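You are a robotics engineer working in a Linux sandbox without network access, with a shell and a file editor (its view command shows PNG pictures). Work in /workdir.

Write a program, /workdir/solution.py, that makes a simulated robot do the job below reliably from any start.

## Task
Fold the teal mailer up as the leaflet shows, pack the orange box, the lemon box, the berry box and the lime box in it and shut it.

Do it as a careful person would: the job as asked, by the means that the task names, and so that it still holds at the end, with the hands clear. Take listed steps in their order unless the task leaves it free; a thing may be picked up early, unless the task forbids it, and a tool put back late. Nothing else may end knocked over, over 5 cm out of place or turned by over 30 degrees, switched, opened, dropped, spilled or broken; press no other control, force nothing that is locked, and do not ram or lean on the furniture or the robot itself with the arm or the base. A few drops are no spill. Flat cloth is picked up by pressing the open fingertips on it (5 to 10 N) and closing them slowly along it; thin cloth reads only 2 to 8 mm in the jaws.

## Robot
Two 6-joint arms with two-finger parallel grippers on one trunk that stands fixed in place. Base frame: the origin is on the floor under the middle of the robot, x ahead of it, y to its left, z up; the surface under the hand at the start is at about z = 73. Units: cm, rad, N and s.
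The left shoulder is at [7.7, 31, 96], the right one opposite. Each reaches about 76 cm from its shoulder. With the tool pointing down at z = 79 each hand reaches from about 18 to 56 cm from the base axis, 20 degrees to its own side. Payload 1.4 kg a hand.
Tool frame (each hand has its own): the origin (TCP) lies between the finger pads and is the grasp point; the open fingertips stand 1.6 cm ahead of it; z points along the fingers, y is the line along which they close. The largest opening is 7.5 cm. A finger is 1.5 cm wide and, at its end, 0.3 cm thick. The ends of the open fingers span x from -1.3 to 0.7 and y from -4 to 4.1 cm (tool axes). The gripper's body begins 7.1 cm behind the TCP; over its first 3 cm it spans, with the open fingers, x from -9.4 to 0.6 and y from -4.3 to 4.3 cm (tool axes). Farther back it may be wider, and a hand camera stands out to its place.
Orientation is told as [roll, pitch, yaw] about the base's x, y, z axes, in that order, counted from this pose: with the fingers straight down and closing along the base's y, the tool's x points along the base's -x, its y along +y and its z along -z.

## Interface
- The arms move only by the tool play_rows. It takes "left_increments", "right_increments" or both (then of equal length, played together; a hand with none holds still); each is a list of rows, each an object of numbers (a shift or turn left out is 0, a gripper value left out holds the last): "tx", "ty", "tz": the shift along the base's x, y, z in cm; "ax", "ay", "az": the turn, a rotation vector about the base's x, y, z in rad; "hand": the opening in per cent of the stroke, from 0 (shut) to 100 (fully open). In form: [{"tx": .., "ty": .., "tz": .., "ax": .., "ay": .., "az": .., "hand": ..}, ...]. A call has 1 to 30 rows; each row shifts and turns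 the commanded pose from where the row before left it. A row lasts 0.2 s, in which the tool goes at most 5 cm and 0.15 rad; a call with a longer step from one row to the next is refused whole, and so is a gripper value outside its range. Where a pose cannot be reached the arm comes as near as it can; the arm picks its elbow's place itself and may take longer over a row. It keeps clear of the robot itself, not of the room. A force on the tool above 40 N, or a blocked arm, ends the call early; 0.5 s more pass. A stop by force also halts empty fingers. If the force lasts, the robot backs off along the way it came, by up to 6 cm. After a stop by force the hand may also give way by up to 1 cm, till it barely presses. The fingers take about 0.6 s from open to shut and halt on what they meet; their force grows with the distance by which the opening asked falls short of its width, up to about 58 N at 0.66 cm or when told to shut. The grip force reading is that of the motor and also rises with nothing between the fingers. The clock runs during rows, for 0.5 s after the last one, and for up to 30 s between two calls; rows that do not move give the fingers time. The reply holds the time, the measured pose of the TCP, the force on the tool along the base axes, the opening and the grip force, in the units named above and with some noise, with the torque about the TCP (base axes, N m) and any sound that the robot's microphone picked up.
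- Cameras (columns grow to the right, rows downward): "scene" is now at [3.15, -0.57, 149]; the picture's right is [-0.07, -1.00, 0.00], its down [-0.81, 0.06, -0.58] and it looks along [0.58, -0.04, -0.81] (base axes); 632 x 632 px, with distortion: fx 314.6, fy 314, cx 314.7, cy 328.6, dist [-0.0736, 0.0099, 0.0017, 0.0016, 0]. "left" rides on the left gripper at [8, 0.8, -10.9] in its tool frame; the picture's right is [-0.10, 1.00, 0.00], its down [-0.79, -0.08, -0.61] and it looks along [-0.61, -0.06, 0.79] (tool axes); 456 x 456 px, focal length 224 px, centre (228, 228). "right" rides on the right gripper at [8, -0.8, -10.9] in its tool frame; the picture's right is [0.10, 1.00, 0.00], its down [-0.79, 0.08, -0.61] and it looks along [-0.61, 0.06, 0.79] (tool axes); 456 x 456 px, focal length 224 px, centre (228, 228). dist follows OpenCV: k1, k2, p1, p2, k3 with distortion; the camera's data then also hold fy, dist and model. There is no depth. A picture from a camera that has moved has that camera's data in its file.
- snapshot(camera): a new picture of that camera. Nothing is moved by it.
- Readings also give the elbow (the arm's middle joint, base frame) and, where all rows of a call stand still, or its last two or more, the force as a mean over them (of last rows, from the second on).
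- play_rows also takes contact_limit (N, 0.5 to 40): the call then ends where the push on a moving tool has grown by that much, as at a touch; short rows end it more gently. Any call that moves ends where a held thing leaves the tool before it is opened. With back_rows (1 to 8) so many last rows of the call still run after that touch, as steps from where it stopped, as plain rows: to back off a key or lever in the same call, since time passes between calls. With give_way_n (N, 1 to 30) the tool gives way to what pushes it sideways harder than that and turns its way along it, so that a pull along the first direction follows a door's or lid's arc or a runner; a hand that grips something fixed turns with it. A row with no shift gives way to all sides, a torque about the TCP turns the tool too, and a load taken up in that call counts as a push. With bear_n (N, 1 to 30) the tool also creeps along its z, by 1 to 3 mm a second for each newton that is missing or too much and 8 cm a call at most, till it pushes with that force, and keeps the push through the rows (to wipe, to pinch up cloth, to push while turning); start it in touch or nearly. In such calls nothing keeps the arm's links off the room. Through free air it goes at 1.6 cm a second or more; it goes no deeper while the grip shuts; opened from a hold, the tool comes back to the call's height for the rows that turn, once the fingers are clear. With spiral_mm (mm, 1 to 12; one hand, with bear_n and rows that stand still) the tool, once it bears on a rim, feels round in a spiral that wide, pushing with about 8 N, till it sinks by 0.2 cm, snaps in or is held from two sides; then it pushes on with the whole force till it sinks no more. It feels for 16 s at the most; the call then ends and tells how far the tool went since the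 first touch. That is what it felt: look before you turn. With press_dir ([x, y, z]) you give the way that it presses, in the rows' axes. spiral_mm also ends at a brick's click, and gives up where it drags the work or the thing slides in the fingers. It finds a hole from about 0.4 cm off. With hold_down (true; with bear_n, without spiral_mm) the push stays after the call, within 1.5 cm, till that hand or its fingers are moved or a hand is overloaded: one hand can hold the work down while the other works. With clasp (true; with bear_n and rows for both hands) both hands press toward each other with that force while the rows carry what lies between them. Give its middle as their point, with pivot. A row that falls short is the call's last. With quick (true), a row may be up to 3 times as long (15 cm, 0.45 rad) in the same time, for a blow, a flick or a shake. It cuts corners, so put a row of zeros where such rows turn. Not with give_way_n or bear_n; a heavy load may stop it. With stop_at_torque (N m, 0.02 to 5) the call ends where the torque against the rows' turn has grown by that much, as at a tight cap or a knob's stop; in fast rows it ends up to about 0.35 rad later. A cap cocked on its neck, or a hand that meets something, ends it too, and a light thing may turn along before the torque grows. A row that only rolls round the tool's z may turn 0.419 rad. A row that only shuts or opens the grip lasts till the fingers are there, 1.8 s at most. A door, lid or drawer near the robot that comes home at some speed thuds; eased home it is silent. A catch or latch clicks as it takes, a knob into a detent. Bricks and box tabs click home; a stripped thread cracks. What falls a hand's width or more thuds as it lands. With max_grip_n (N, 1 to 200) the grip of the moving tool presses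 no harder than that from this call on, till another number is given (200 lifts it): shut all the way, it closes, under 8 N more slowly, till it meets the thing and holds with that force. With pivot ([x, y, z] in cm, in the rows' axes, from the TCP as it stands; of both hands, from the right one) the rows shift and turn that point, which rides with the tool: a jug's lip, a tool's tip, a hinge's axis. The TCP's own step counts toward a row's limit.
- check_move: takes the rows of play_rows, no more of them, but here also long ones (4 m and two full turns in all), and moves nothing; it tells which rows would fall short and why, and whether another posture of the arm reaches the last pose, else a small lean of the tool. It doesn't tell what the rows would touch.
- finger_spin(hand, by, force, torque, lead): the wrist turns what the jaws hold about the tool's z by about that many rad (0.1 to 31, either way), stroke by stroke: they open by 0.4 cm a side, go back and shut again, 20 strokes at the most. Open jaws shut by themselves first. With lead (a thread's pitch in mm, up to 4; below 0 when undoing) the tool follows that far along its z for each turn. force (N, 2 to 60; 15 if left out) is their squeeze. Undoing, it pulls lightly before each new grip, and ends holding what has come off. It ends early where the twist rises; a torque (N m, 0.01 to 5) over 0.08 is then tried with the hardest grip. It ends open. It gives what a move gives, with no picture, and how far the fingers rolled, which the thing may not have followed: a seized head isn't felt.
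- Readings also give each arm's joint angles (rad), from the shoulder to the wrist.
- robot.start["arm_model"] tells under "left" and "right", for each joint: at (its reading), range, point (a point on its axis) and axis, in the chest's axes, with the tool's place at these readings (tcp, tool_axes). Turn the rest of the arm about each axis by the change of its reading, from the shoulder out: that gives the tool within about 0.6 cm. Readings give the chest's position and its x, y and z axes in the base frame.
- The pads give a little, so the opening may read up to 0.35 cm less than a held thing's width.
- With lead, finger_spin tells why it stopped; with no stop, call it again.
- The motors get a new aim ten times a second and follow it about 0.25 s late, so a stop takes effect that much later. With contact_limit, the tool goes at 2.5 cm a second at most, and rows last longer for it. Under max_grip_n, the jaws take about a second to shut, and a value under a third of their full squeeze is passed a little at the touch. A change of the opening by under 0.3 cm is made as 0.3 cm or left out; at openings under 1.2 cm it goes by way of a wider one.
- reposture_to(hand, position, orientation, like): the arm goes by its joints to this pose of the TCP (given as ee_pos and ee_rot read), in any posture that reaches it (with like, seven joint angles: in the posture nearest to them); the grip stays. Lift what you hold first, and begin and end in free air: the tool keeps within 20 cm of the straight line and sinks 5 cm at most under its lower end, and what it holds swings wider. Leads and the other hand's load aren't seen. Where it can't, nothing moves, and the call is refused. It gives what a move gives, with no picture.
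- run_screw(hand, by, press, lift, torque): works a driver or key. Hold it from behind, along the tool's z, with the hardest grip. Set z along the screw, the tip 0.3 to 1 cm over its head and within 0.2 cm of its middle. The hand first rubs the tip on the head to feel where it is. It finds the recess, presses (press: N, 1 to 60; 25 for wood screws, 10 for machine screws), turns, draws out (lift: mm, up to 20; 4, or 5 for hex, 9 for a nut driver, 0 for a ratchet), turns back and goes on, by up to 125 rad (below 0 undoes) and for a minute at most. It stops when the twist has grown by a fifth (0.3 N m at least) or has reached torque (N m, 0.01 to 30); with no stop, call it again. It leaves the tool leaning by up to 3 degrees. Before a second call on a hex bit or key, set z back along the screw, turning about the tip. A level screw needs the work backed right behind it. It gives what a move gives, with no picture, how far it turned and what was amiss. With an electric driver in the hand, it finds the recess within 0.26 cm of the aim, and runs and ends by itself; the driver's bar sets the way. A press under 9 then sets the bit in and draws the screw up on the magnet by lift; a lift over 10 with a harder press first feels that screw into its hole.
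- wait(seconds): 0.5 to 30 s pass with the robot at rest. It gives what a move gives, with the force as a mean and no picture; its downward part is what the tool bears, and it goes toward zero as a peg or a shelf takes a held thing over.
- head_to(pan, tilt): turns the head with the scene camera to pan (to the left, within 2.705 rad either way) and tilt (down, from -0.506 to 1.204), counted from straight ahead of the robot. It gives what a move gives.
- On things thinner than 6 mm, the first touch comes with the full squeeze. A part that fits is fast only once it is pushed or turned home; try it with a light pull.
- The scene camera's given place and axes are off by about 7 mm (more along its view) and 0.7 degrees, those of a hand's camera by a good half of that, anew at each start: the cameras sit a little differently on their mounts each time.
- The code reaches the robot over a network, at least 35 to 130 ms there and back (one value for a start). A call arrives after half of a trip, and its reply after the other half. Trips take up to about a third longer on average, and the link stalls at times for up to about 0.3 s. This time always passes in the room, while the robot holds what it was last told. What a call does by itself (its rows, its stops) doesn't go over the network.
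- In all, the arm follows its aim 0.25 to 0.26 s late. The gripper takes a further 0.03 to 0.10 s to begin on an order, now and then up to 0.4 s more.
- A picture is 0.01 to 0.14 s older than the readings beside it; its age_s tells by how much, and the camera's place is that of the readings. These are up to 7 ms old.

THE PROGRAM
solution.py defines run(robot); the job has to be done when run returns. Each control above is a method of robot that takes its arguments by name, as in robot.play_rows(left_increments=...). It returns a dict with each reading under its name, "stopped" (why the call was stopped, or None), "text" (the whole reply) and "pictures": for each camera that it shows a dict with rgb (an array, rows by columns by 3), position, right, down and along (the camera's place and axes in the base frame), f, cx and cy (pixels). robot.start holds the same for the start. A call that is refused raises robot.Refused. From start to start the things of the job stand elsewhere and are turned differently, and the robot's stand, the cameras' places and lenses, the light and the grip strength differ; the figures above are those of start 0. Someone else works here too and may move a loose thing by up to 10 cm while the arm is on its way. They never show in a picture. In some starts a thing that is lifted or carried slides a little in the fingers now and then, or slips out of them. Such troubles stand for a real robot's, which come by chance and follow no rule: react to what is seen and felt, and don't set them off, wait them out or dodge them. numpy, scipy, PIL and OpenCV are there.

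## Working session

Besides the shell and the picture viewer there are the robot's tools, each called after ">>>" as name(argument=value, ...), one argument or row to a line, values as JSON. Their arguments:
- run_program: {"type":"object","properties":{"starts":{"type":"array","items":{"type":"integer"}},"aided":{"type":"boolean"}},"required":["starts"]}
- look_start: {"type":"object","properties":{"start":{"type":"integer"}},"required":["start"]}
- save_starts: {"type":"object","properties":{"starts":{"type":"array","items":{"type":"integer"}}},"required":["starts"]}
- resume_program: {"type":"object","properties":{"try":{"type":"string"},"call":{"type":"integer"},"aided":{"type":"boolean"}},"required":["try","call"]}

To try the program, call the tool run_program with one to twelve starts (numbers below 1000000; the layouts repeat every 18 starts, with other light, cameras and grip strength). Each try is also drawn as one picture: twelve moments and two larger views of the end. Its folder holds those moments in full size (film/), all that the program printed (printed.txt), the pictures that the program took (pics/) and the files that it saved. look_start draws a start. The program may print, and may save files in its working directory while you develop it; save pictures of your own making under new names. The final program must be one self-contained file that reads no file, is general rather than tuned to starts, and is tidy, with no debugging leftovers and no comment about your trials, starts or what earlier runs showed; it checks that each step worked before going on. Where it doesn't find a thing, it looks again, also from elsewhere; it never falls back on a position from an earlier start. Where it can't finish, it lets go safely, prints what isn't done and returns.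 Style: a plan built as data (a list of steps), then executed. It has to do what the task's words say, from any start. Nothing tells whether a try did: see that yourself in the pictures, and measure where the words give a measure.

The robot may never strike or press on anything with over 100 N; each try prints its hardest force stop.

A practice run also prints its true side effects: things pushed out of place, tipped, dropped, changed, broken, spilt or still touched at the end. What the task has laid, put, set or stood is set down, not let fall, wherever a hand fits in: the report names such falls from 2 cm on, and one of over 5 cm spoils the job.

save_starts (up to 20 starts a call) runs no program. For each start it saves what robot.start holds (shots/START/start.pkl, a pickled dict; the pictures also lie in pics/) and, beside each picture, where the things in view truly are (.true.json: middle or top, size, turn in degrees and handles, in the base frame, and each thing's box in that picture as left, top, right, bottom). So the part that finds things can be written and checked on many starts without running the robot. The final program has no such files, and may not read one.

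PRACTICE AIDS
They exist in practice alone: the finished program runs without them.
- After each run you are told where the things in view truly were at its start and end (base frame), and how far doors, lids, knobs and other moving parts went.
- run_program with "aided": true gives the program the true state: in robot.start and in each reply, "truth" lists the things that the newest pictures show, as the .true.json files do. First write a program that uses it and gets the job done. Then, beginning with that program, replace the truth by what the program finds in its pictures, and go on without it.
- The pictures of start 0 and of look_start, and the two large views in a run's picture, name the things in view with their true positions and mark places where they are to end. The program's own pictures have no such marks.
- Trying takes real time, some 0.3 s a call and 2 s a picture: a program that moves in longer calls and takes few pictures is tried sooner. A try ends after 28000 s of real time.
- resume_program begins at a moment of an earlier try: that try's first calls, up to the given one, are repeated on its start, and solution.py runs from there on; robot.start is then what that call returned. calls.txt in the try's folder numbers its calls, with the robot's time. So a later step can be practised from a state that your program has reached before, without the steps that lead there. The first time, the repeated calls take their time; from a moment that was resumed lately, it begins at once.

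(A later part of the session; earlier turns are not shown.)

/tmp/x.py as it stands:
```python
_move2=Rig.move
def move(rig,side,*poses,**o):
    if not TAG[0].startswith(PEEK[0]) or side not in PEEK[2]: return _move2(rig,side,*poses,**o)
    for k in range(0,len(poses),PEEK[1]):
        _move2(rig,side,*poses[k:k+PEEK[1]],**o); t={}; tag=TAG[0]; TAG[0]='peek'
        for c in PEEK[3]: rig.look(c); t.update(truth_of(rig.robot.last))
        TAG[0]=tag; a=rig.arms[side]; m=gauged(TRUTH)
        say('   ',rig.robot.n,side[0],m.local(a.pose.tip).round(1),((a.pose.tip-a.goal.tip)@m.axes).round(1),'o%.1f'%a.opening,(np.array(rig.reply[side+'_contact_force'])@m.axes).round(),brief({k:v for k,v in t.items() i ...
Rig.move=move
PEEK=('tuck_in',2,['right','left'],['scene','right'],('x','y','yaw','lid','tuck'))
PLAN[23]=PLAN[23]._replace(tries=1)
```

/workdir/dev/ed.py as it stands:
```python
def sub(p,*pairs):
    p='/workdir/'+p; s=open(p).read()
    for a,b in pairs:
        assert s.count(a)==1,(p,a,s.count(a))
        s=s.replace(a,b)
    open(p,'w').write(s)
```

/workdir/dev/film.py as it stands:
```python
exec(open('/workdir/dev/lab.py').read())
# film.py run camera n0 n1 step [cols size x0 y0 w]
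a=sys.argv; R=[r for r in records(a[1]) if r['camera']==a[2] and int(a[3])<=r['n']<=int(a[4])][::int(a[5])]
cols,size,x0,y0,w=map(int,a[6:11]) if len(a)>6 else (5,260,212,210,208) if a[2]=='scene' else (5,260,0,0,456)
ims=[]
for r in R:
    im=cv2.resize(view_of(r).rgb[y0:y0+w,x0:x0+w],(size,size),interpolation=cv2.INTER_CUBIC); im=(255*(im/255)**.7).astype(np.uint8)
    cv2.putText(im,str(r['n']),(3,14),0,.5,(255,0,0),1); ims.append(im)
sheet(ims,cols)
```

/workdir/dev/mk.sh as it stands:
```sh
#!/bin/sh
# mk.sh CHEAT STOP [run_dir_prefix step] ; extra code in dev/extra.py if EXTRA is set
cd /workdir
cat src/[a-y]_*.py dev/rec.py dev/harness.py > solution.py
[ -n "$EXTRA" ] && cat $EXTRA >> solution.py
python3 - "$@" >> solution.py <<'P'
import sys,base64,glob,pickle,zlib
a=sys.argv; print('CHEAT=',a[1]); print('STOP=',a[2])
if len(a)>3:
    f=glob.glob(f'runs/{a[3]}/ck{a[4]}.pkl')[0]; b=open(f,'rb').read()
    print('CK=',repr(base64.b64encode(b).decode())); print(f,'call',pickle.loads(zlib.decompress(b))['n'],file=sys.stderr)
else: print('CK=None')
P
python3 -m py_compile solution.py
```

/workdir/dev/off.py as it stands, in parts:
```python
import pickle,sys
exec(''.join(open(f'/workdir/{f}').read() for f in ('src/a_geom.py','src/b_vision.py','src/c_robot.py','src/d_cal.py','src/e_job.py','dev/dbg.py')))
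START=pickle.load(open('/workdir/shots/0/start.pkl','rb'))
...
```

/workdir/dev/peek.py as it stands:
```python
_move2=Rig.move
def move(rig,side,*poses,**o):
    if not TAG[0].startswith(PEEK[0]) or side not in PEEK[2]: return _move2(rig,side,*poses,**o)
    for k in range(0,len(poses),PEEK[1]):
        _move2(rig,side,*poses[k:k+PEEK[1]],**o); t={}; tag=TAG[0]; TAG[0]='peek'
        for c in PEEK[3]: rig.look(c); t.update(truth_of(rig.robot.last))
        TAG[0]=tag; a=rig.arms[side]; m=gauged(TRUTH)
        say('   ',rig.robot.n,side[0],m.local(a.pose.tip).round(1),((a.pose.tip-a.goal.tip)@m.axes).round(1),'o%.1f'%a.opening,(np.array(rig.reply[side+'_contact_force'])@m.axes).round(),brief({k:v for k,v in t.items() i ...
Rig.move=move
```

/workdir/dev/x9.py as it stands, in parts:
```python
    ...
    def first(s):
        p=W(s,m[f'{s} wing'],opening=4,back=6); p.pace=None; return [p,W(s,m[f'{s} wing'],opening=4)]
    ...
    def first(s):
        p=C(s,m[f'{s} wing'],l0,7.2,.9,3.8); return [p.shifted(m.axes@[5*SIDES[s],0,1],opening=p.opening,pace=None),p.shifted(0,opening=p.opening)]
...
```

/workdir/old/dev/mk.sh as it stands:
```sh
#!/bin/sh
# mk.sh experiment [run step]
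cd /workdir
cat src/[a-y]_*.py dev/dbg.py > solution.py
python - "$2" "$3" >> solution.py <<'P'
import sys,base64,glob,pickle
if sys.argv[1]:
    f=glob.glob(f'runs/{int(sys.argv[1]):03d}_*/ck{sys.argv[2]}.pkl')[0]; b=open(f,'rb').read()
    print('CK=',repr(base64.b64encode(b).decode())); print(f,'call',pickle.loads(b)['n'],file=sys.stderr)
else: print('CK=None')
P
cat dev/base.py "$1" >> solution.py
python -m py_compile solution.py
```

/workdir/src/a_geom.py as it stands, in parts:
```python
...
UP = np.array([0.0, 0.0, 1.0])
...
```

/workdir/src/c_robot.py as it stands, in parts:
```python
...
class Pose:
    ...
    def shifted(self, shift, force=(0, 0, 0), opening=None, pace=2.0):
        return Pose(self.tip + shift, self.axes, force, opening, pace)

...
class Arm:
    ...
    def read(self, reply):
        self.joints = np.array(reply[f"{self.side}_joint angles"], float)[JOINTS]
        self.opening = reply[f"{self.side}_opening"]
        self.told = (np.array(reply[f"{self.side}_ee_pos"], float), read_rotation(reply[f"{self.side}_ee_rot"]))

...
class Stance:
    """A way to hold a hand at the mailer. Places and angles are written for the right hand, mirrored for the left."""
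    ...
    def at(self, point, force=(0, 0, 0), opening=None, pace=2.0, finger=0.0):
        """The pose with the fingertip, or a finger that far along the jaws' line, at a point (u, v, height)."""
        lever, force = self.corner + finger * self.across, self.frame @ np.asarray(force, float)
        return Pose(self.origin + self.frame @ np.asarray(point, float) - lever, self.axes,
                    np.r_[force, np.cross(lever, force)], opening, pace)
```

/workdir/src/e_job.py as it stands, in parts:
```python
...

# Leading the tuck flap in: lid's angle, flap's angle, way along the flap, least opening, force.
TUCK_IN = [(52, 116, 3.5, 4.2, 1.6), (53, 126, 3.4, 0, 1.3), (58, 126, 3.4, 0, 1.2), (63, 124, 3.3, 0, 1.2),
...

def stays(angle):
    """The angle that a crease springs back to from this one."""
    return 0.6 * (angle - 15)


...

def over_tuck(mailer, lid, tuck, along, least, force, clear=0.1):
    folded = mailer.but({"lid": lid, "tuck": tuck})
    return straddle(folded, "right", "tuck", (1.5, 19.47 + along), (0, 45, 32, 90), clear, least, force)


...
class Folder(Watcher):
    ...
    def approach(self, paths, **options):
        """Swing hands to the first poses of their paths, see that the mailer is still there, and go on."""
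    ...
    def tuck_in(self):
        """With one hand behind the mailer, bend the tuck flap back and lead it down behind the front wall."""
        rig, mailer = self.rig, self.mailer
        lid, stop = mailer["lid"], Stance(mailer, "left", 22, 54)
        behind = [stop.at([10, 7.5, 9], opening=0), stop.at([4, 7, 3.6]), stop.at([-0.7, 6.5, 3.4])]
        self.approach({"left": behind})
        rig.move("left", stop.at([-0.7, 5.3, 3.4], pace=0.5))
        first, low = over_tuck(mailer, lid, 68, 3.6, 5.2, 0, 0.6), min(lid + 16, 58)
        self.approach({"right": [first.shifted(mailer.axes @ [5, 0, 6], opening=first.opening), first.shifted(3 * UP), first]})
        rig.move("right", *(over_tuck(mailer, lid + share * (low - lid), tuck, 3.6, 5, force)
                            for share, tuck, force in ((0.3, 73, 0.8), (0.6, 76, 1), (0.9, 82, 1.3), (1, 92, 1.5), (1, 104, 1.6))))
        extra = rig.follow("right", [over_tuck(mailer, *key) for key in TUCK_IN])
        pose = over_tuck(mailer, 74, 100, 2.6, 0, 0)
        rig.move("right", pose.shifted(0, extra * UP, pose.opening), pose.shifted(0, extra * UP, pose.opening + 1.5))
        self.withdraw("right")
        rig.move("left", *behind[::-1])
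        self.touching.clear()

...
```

```bash
cd /workdir; cut -c1-150 runs/114_start6/log.txt; python3 dev/film.py 114 scene 809 870 1 5 260 242 220 150
```

```text
== 23 c810
[c810 t1344] tuck_in
    819 l [1.  5.2 4. ] [ 0.  -0.1  0.2] o0.0 [ 1.  5. -1.] x=44.1 y=-0.2 yaw=-85 lid=30
    827 r [ 1.1 -2.8 11.9] [ 0.1 -0.1 -0.5] o5.2 [-0. -0.  2.] x=44.1 y=-0.2 yaw=-85 tuck=80 lid=41
    830 r [ 1.2 -2.4 10.4] [ 0.2  0.1 -0.1] o5.2 [ 0. -1. -0.] x=44.1 y=-0.2 yaw=-85 tuck=73 lid=37
    833 r [ 1.1 -1.2 10.3] [0.1 0.8 0.2] o5.2 [ 1. -2.  2.] x=44.1 y=-0.2 yaw=-85 tuck=73 lid=30
    836 r [ 1.  -0.7 10.3] [-0.2  1.2  1.3] o4.3 [ 2. -2.  3.] x=44.2 y=0.0 yaw=-85 tuck=74 lid=32
    839 r [ 0.9 -0.7 10.2] [-0.3  1.1  1.6] o4.2 [ 2. -3.  6.] x=44.2 y=0.0 yaw=-85 tuck=74 lid=34
    842 r [ 0.7 -0.9  9.8] [-0.5  1.   1.8] o4.2 [ 1. -2.  9.] x=44.2 y=0.0 yaw=-85 tuck=72 lid=40
    845 r [ 0.6 -0.9  9.5] [-0.5  1.3  2.1] o4.2 [ 2. -3. 10.] x=44.3 y=0.0 yaw=-85 tuck=72 lid=46
    848 r [ 0.7 -0.8  9.3] [-0.5  1.6  2.5] o4.2 [ 1. -2. 12.] x=44.3 y=0.0 yaw=-85 tuck=71 lid=50
    851 r [ 0.7 -0.9  9. ] [-0.5  1.9  2.7] o4.2 [ 1. -3. 10.] x=44.4 y=0.0 yaw=-85 tuck=71 lid=53
    854 r [ 0.7 -1.1  8.6] [-0.5  1.8  2.7] o4.4 [ 2. -2. 12.] x=44.4 y=0.0 yaw=-85 tuck=68 lid=59
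    857 r [ 1.1 -2.4  7.7] [-0.3  1.1  1.3] o5.2 [1. 1. 3.] x=44.4 y=0.1 yaw=-86 tuck=68 lid=49
    863 l [-7.2 10.   3.5] [-0.3  0.2 -0.6] o0.0 [ 1.  4. -1.] x=40.7 y=-2.4 yaw=-92 lid=32 tuck=71
    866 l [-13.3   9.8   9.1] [-0.4  0.2 -0.4] o0.0 [ 1. -1. -0.] x=40.7 y=-2.4 yaw=-92 lid=32
     -> front=90 back=90 lid=33 tuck=70 lfe=90 lbe=90 lo=90 lr=90 li=90 lw=86 rfe=90 rbe=90 ro=90 rr=90 ri=90 rw=88 x=40.4 y=-2.2 yaw=-91 ERR lw-7
FAILED 23 could not lead the tuck flap in
```

View /tmp/g.png

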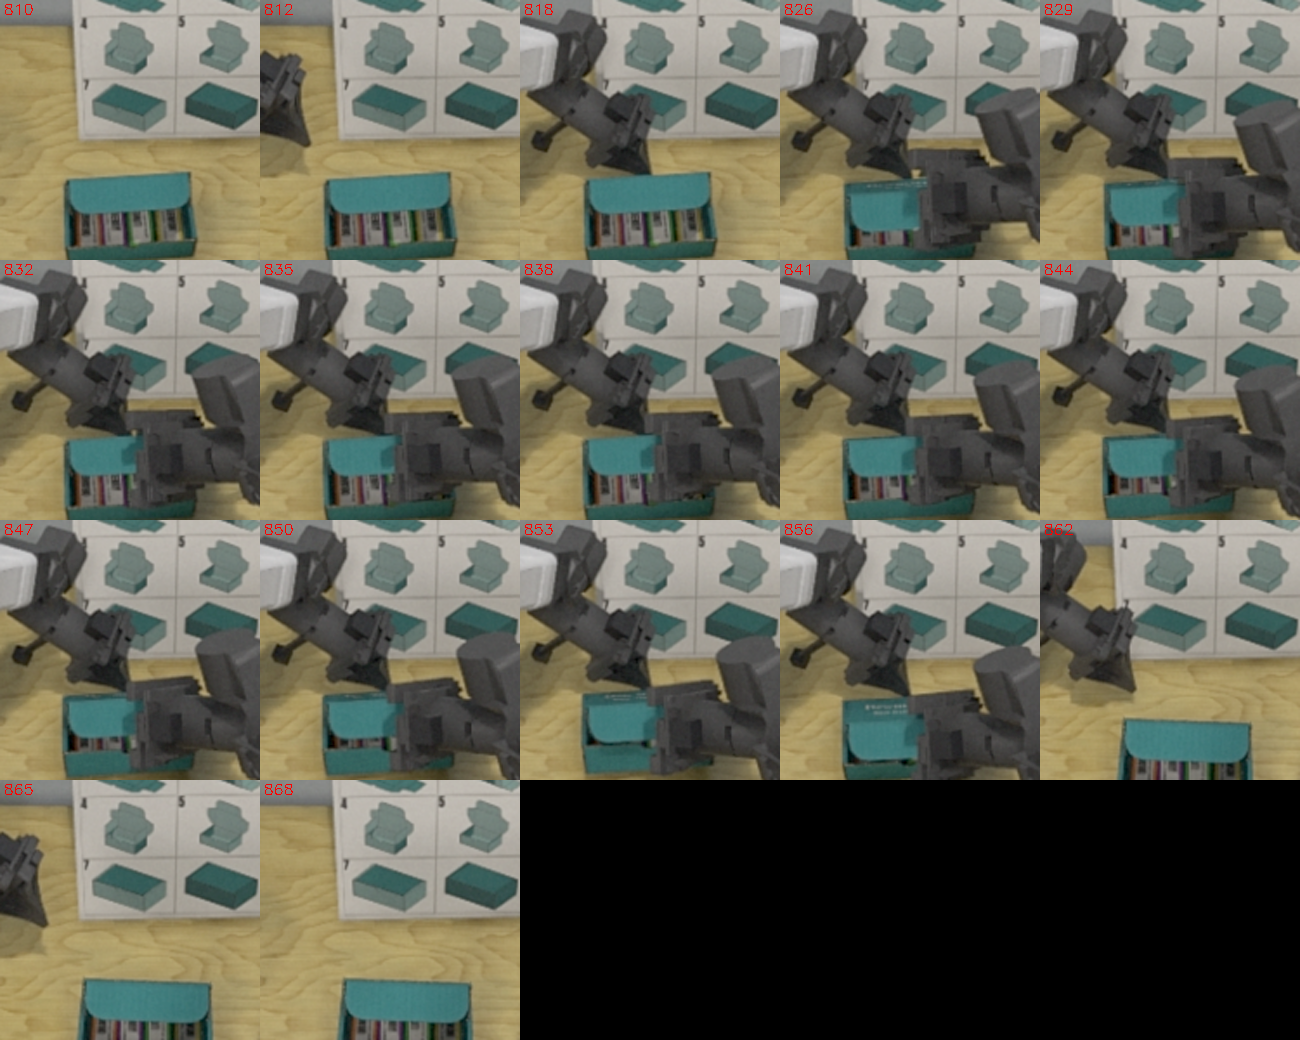

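```bash
cd /workdir; python3 - <<'P'
exec(open('dev/ed.py').read())
s=open('src/e_job.py').read()
a=s.index('# Leading the tuck flap in'); b=s.index('def stays(')
s=s[:a]+'''# Leading the tuck flap in: lid's angle, flap's angle, way along the flap, lean, force.
TUCK_IN = [(53, 72, 3, 5, 0.8), (53, 83, 3, 10, 1.3), (53, 95, 3.1, 17, 1.6), (53, 110, 3.2, 25, 1.7), (53, 126, 3.3, 32, 1.7),
           (58, 126, 3.3, 32, 1.7), (63, 124, 3.3, 32, 1.6), (68, 120, 3.2, 32, 1.5), (72, 114, 3.1, 32, 1.3), (75, 108, 3.1, 32, 1.2)]


'''+s[b:]
open('src/e_job.py','w').write(s)
sub('src/e_job.py',('def over_tuck(mailer, lid, tuck, along, least, force, clear=0.1):','def over_tuck(mailer, lid, tuck, along, lean, force, clear=0.1):'),
('(0, 45, 32, 90), clear, least, force)','(0, 45, lean, 90), clear, 4.3 * (lid < 53), force)'),
('''        first, low = over_tuck(mailer, lid, 68, 3.6, 5.2, 0, 0.6), min(lid + 16, 58)
        self.approach({"right": [first.shifted(mailer.axes @ [5, 0, 6], opening=first.opening), first.shifted(3 * UP), first]})
        rig.move("right", *(over_tuck(mailer, lid + share * (low - lid), tuck, 3.6, 5, force)
                            for share, tuck, force in ((0.3, 73, 0.8), (0.6, 76, 1), (0.9, 82, 1.3), (1, 92, 1.5), (1, 104, 1.6))))
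''','''        first = over_tuck(mailer, lid, 68, 3, 5, 0, 0.6)
        self.approach({"right": [first.shifted(mailer.axes @ [5, 0, 6], opening=first.opening), first.shifted(3 * UP), first]})
        rig.move("right", *(over_tuck(mailer, angle, 70, 3, 5, 0.5) for angle in np.linspace(lid, 52, 5)))
'''),
('over_tuck(mailer, 74, 100, 2.6, 0, 0)','over_tuck(mailer, 74, 100, 2.6, 32, 0)'))
P
for st in "22, 54" "32, 54" "40, 54" "30, 62" "22, 66"; do sed -i "s/Stance(mailer, \"left\", [0-9]*, [0-9]*)$/Stance(mailer, \"left\", $st)/" src/e_job.py; echo $st; python3 dev/dry.py "35.5,-1 35.5,2,4,2 35.5,-5,-4,-1.3" tuck_in | grep -v x0; done; grep -n 'Stance(mailer, "left"' src/e_job.py
```

```text
22, 54
   tuck_in {'hands': 1.3}
   tuck_in {'hands': 1.3}
   tuck_in {'l.j3': 5.7, 'hands': 1.3}
32, 54
   tuck_in {'l.j3': 1.7, 'l.j2': 1.7, 'hands': 1.6}
   tuck_in {'l.j3': 1.7, 'l.j2': 1.7, 'hands': 1.6}
   tuck_in {'l.j3': 1.7, 'l.j2': 1.7, 'hands': 1.4}
40, 54
   tuck_in {'l.j3': 1.7, 'l.j5': 1.7, 'l.j2': 1.7, 'hands': 1.5}
   tuck_in {'l.j3': 1.7, 'l.j5': 1.7, 'l.j2': 1.7, 'hands': 1.5}
   tuck_in {'l.j3': 1.7, 'l.j2': 1.7, 'hands': 1.3}
30, 62
   tuck_in {'l.j3': 1.7, 'l.j2': 1.7, 'hands': 3.2}
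   tuck_in {'l.j3': 1.7, 'l.j2': 1.7, 'hands': 3.2, 'l.j5': 1.7}
   tuck_in {'l.j3': 1.7, 'l.j2': 1.7, 'hands': 3.0}
22, 66
   tuck_in {'l.j3': 1.7}
   tuck_in {'l.j3': 1.7, 'l.j5': 3.9}
   tuck_in {'l.j3': 1.7}
122:    return Stance(mailer, "left", 0, 51).at(point, force * inward, 0, 0.6)
413:        lid, stop = mailer["lid"], Stance(mailer, "left", 22, 66)
```

```bash
cd /workdir; python3 - <<'P'
exec(open('dev/ed.py').read())
sub('src/e_job.py',('Stance(mailer, "left", 22, 66)','Stance(mailer, "left", -90, 0, 58, 180)'),
('''        behind = [stop.at([10, 7.5, 9], opening=0), stop.at([4, 7, 3.6]), stop.at([-0.7, 6.5, 3.4])]
        self.approach({"left": behind})
        rig.move("left", stop.at([-0.7, 5.3, 3.4], pace=0.5))
''','''        behind = [stop.at([10, 7.5, 7], opening=0), stop.at([4, 7, 2.4]), stop.at([-2, 6.8, 2])]
        self.approach({"left": behind})
        rig.move("left", stop.at([-2, 5.7, 2], pace=0.5))
'''))
P
for st in 54 58 63; do sed -i "s/Stance(mailer, \"left\", -90, 0, [0-9]*, 180)$/Stance(mailer, \"left\", -90, 0, $st, 180)/" src/e_job.py; echo $st; python3 dev/dry.py "35.5,-1 35.5,2,4,2 35.5,-5,-4,-1.3" tuck_in | grep -v x0; done
```

```text
54
58
63
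```

```bash
cd /workdir; sed -i "s/Stance(mailer, \"left\", -90, 0, [0-9]*, 180)$/Stance(mailer, \"left\", -90, 0, 60, 180)/" src/e_job.py; (cat dev/peek.py; echo "PEEK=('tuck_in',2,['right'],['scene'],('x','y','yaw','lid','tuck'))"; echo "PLAN[23]=PLAN[23]._replace(tries=1)") > /tmp/x.py; EXTRA=/tmp/x.py sh dev/mk.sh 0 25 113_start6 23
```

```text
runs/113_start6/ck23.pkl call 809
```

>>> resume_program(
  try="113_start6",
  call=808,
  aided=true,
)

```text
start 6: the program ran to its end; ended at 1396 s after 49 calls; force stops 0; side effects: none; picture: runs/115_start6/film.png
truly, at the start (base frame, cm): teal mailer middle [33.7, -12.1, 73.1], turned -125.0 degrees; orange box middle [38.4, 22.9, 73.9], turned 16.0 degrees; teal mailer inside top [34.0, -12.3, 73.2], turned -125.0 degrees; lemon box middle [35.7, -34.9, 73.9], turned 110.0 degrees; berry box middle [59.0, 20.3, 73.9], turned 101.0 degrees; lime box middle [51.1, -29.2, 74.1], turned 41.0 degrees; teal mailer right back ear middle [33.8, -24.6, 73.1], turned to 0.0 degrees (shut 90.0, open 0.0); teal mailer right outer wall middle [27.5, -21.0, 73.1], turned to 0.0 degrees (shut 90.0, open 0.0); teal mailer right wall top middle [25.9, -23.2, 73.1], turned to -0.0 degrees (shut 90.0, open 0.0); teal mailer right inner wall middle [24.4, -25.4, 73.1], turned to -0.0 degrees (shut 90.0, open 0.0); teal mailer back wall middle [39.7, -16.4, 73.1], turned to -0.0 degrees (shut 90.0, open 0.0); teal mailer right lid wing middle [40.5, -28.2, 73.1], turned to 0.0 degrees (shut 90.0, open 0.0); teal mailer left front ear middle [33.6, 0.3, 73.1], turned to -0.0 degrees (shut 90.0, open 0.0); teal mailer right front ear middle [21.9, -16.3, 73.1], turned to 0.0 degrees (shut 90.0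, open 0.0); teal mailer lid middle [45.7, -20.5, 73.1], turned to -0.0 degrees (shut 90.0, open 0.0); teal mailer front wall middle [27.6, -7.9, 73.1], turned to 0.0 degrees (shut 90.0, open 0.0)
truly, at the end (base frame, cm): teal mailer middle [42.3, -2.0, 73.1], turned -87.0 degrees; orange box middle [42.2, 3.3, 74.1], turned 3.0 degrees; teal mailer inside top [42.7, -2.0, 73.2], turned -87.0 degrees; lemon box middle [42.5, -7.5, 74.1], turned -179.0 degrees; berry box middle [42.5, 0.1, 74.1], turned -176.0 degrees; lime box middle [42.8, -3.6, 74.1], turned 3.0 degrees; cracked liner middle [39.5, -49.0, 81.7], turned 90.0 degrees; flask cup middle [37.5, -65.0, 89.6], turned -90.0 degrees; mill crank middle [39.0, 50.3, 76.1], turned -90.0 degrees; domed thumb nut middle [45.0, 47.0, 75.0], turned 90.0 degrees; ring burr middle [33.5, 58.5, 74.3], turned -120.0 degrees; flask casing middle [37.5, -65.0, 80.5], turned -90.0 degrees; parts board middle [45.0, 50.0, 74.1], turned -90.0 degrees; setting wheel middle [45.0, 53.3, 74.4], turned 90.0 degrees; mill spindle middle [51.0, 53.5, 80.0], turned 90.0 degrees; cone burr middle [51.0, 47.0, 75.1], turned 90.0 degrees
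truly, parts that move: teal mailer right back ear turns from 90 (shut) to 0 (open) degrees: 0 at the start, 0 to 0 on the way, 0 at the end; teal mailer right outer wall turns from 90 (shut) to 0 (open) degrees: 0 at the start, 0 to 89.5 on the way, 89.5 at the end; teal mailer right wall top turns from 90 (shut) to 0 (open) degrees: -0 at the start, -0 to 86.5 on the way, 86.5 at the end; teal mailer right inner wall turns from 90 (shut) to 0 (open) degrees: -0 at the start, -0 to 92.7 on the way, 92.7 at the end; teal mailer back wall turns from 90 (shut) to 0 (open) degrees: -0 at the start, -0 to -0 on the way, -0 at the end; teal mailer right lid wing turns from 90 (shut) to 0 (open) degrees: 0 at the start, 0 to 91.5 on the way, 91.4 at the end; teal mailer left front ear turns from 90 (shut) to 0 (open) degrees: -0 at the start, -0 to -0 on the way, -0 at the end; teal mailer right front ear turns from 90 (shut) to 0 (open) degrees: 0 at the start, 0 to 0 on the way, 0 at the end
FAILED 23 could not lead the tuck flap in
c 858 cpu 11 {}
```

```bash
cd /workdir; cut -c1-150 runs/115_start6/log.txt
```

```text
== 23 c810
[c810 t1344] tuck_in
    824 r [ 1.  -1.4 12.6] [-0.   0.1  0.1] o4.5 [-2.  5. -0.] x=44.1 y=-0.2 yaw=-85 tuck=74 lid=33
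    826 r [ 1.  -2.2 11.4] [-0.   0.4  0.5] o4.5 [-1.  3. -0.] x=44.1 y=-0.2 yaw=-85 tuck=80 lid=38
    828 r [ 0.9 -2.6 10.7] [-0.1  0.5  0.6] o4.5 [ 1. -0.  1.] x=44.1 y=-0.2 yaw=-85 tuck=80 lid=42
    830 r [ 0.9 -2.6 10.2] [-0.1  0.4  0.4] o4.5 [ 0. -1.  2.] x=44.1 y=-0.2 yaw=-85 tuck=82 lid=45
    832 r [ 1.1 -2.8  9.5] [0. 0. 0.] o4.2 [0. 3. 0.] x=44.1 y=-0.2 yaw=-85 tuck=86 lid=50
    834 r [ 1.1 -2.5  9.3] [0.  0.1 0.1] o3.9 [-1.  2.  0.] x=44.1 y=-0.2 yaw=-85 tuck=98 lid=52
    836 r [ 1.2 -2.4  9.1] [ 0.1 -0.   0.2] o3.6 [-1.  2. -1.] x=44.3 y=-0.1 yaw=-85 tuck=108 lid=52
    838 r [ 1.1 -1.9  8.9] [0.  0.  0.2] o3.1 [1. 0. 2.] x=44.3 y=-0.1 yaw=-85 tuck=122 lid=51
    840 r [ 1.  -1.9  8.4] [-0.1  0.2  0.4] o3.1 [ 3. -1.  4.] x=44.3 y=-0.1 yaw=-85 tuck=125 lid=54
    842 r [ 1.  -2.1  7.7] [-0.1  0.1  0.3] o3.4 [ 1. -1.  3.] x=44.3 y=-0.1 yaw=-85 tuck=122 lid=59
    844 r [ 1.  -2.5  6.8] [-0.1 -0.   0.1] o3.4 [-0.  1.  3.] x=44.4 y=-0.1 yaw=-85 tuck=120 lid=66
    846 r [ 1.  -2.8  6.2] [-0.1 -0.1 -0.1] o3.9 [0. 1. 3.] x=44.4 y=-0.1 yaw=-85 tuck=112 lid=71
    848 r [ 1.  -2.8  6.2] [-0.1  0.1  0.3] o4.2 [ 1. -1.  4.] x=44.4 y=-0.1 yaw=-85 tuck=110 lid=70
    850 r [ 0.9 -2.7  6.6] [-0.   0.3  0.2] o5.1 [-0.  4.  0.] x=43.9 y=-0.3 yaw=-86 tuck=107 lid=67
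     -> front=90 back=90 lid=41 tuck=70 lfe=90 lbe=90 lo=90 lr=90 li=90 lw=94 rfe=90 rbe=90 ro=90 rr=90 ri=90 rw=92 x=41.9 y=-2.0 yaw=-88 ERR 
FAILED 23 could not lead the tuck flap in
```

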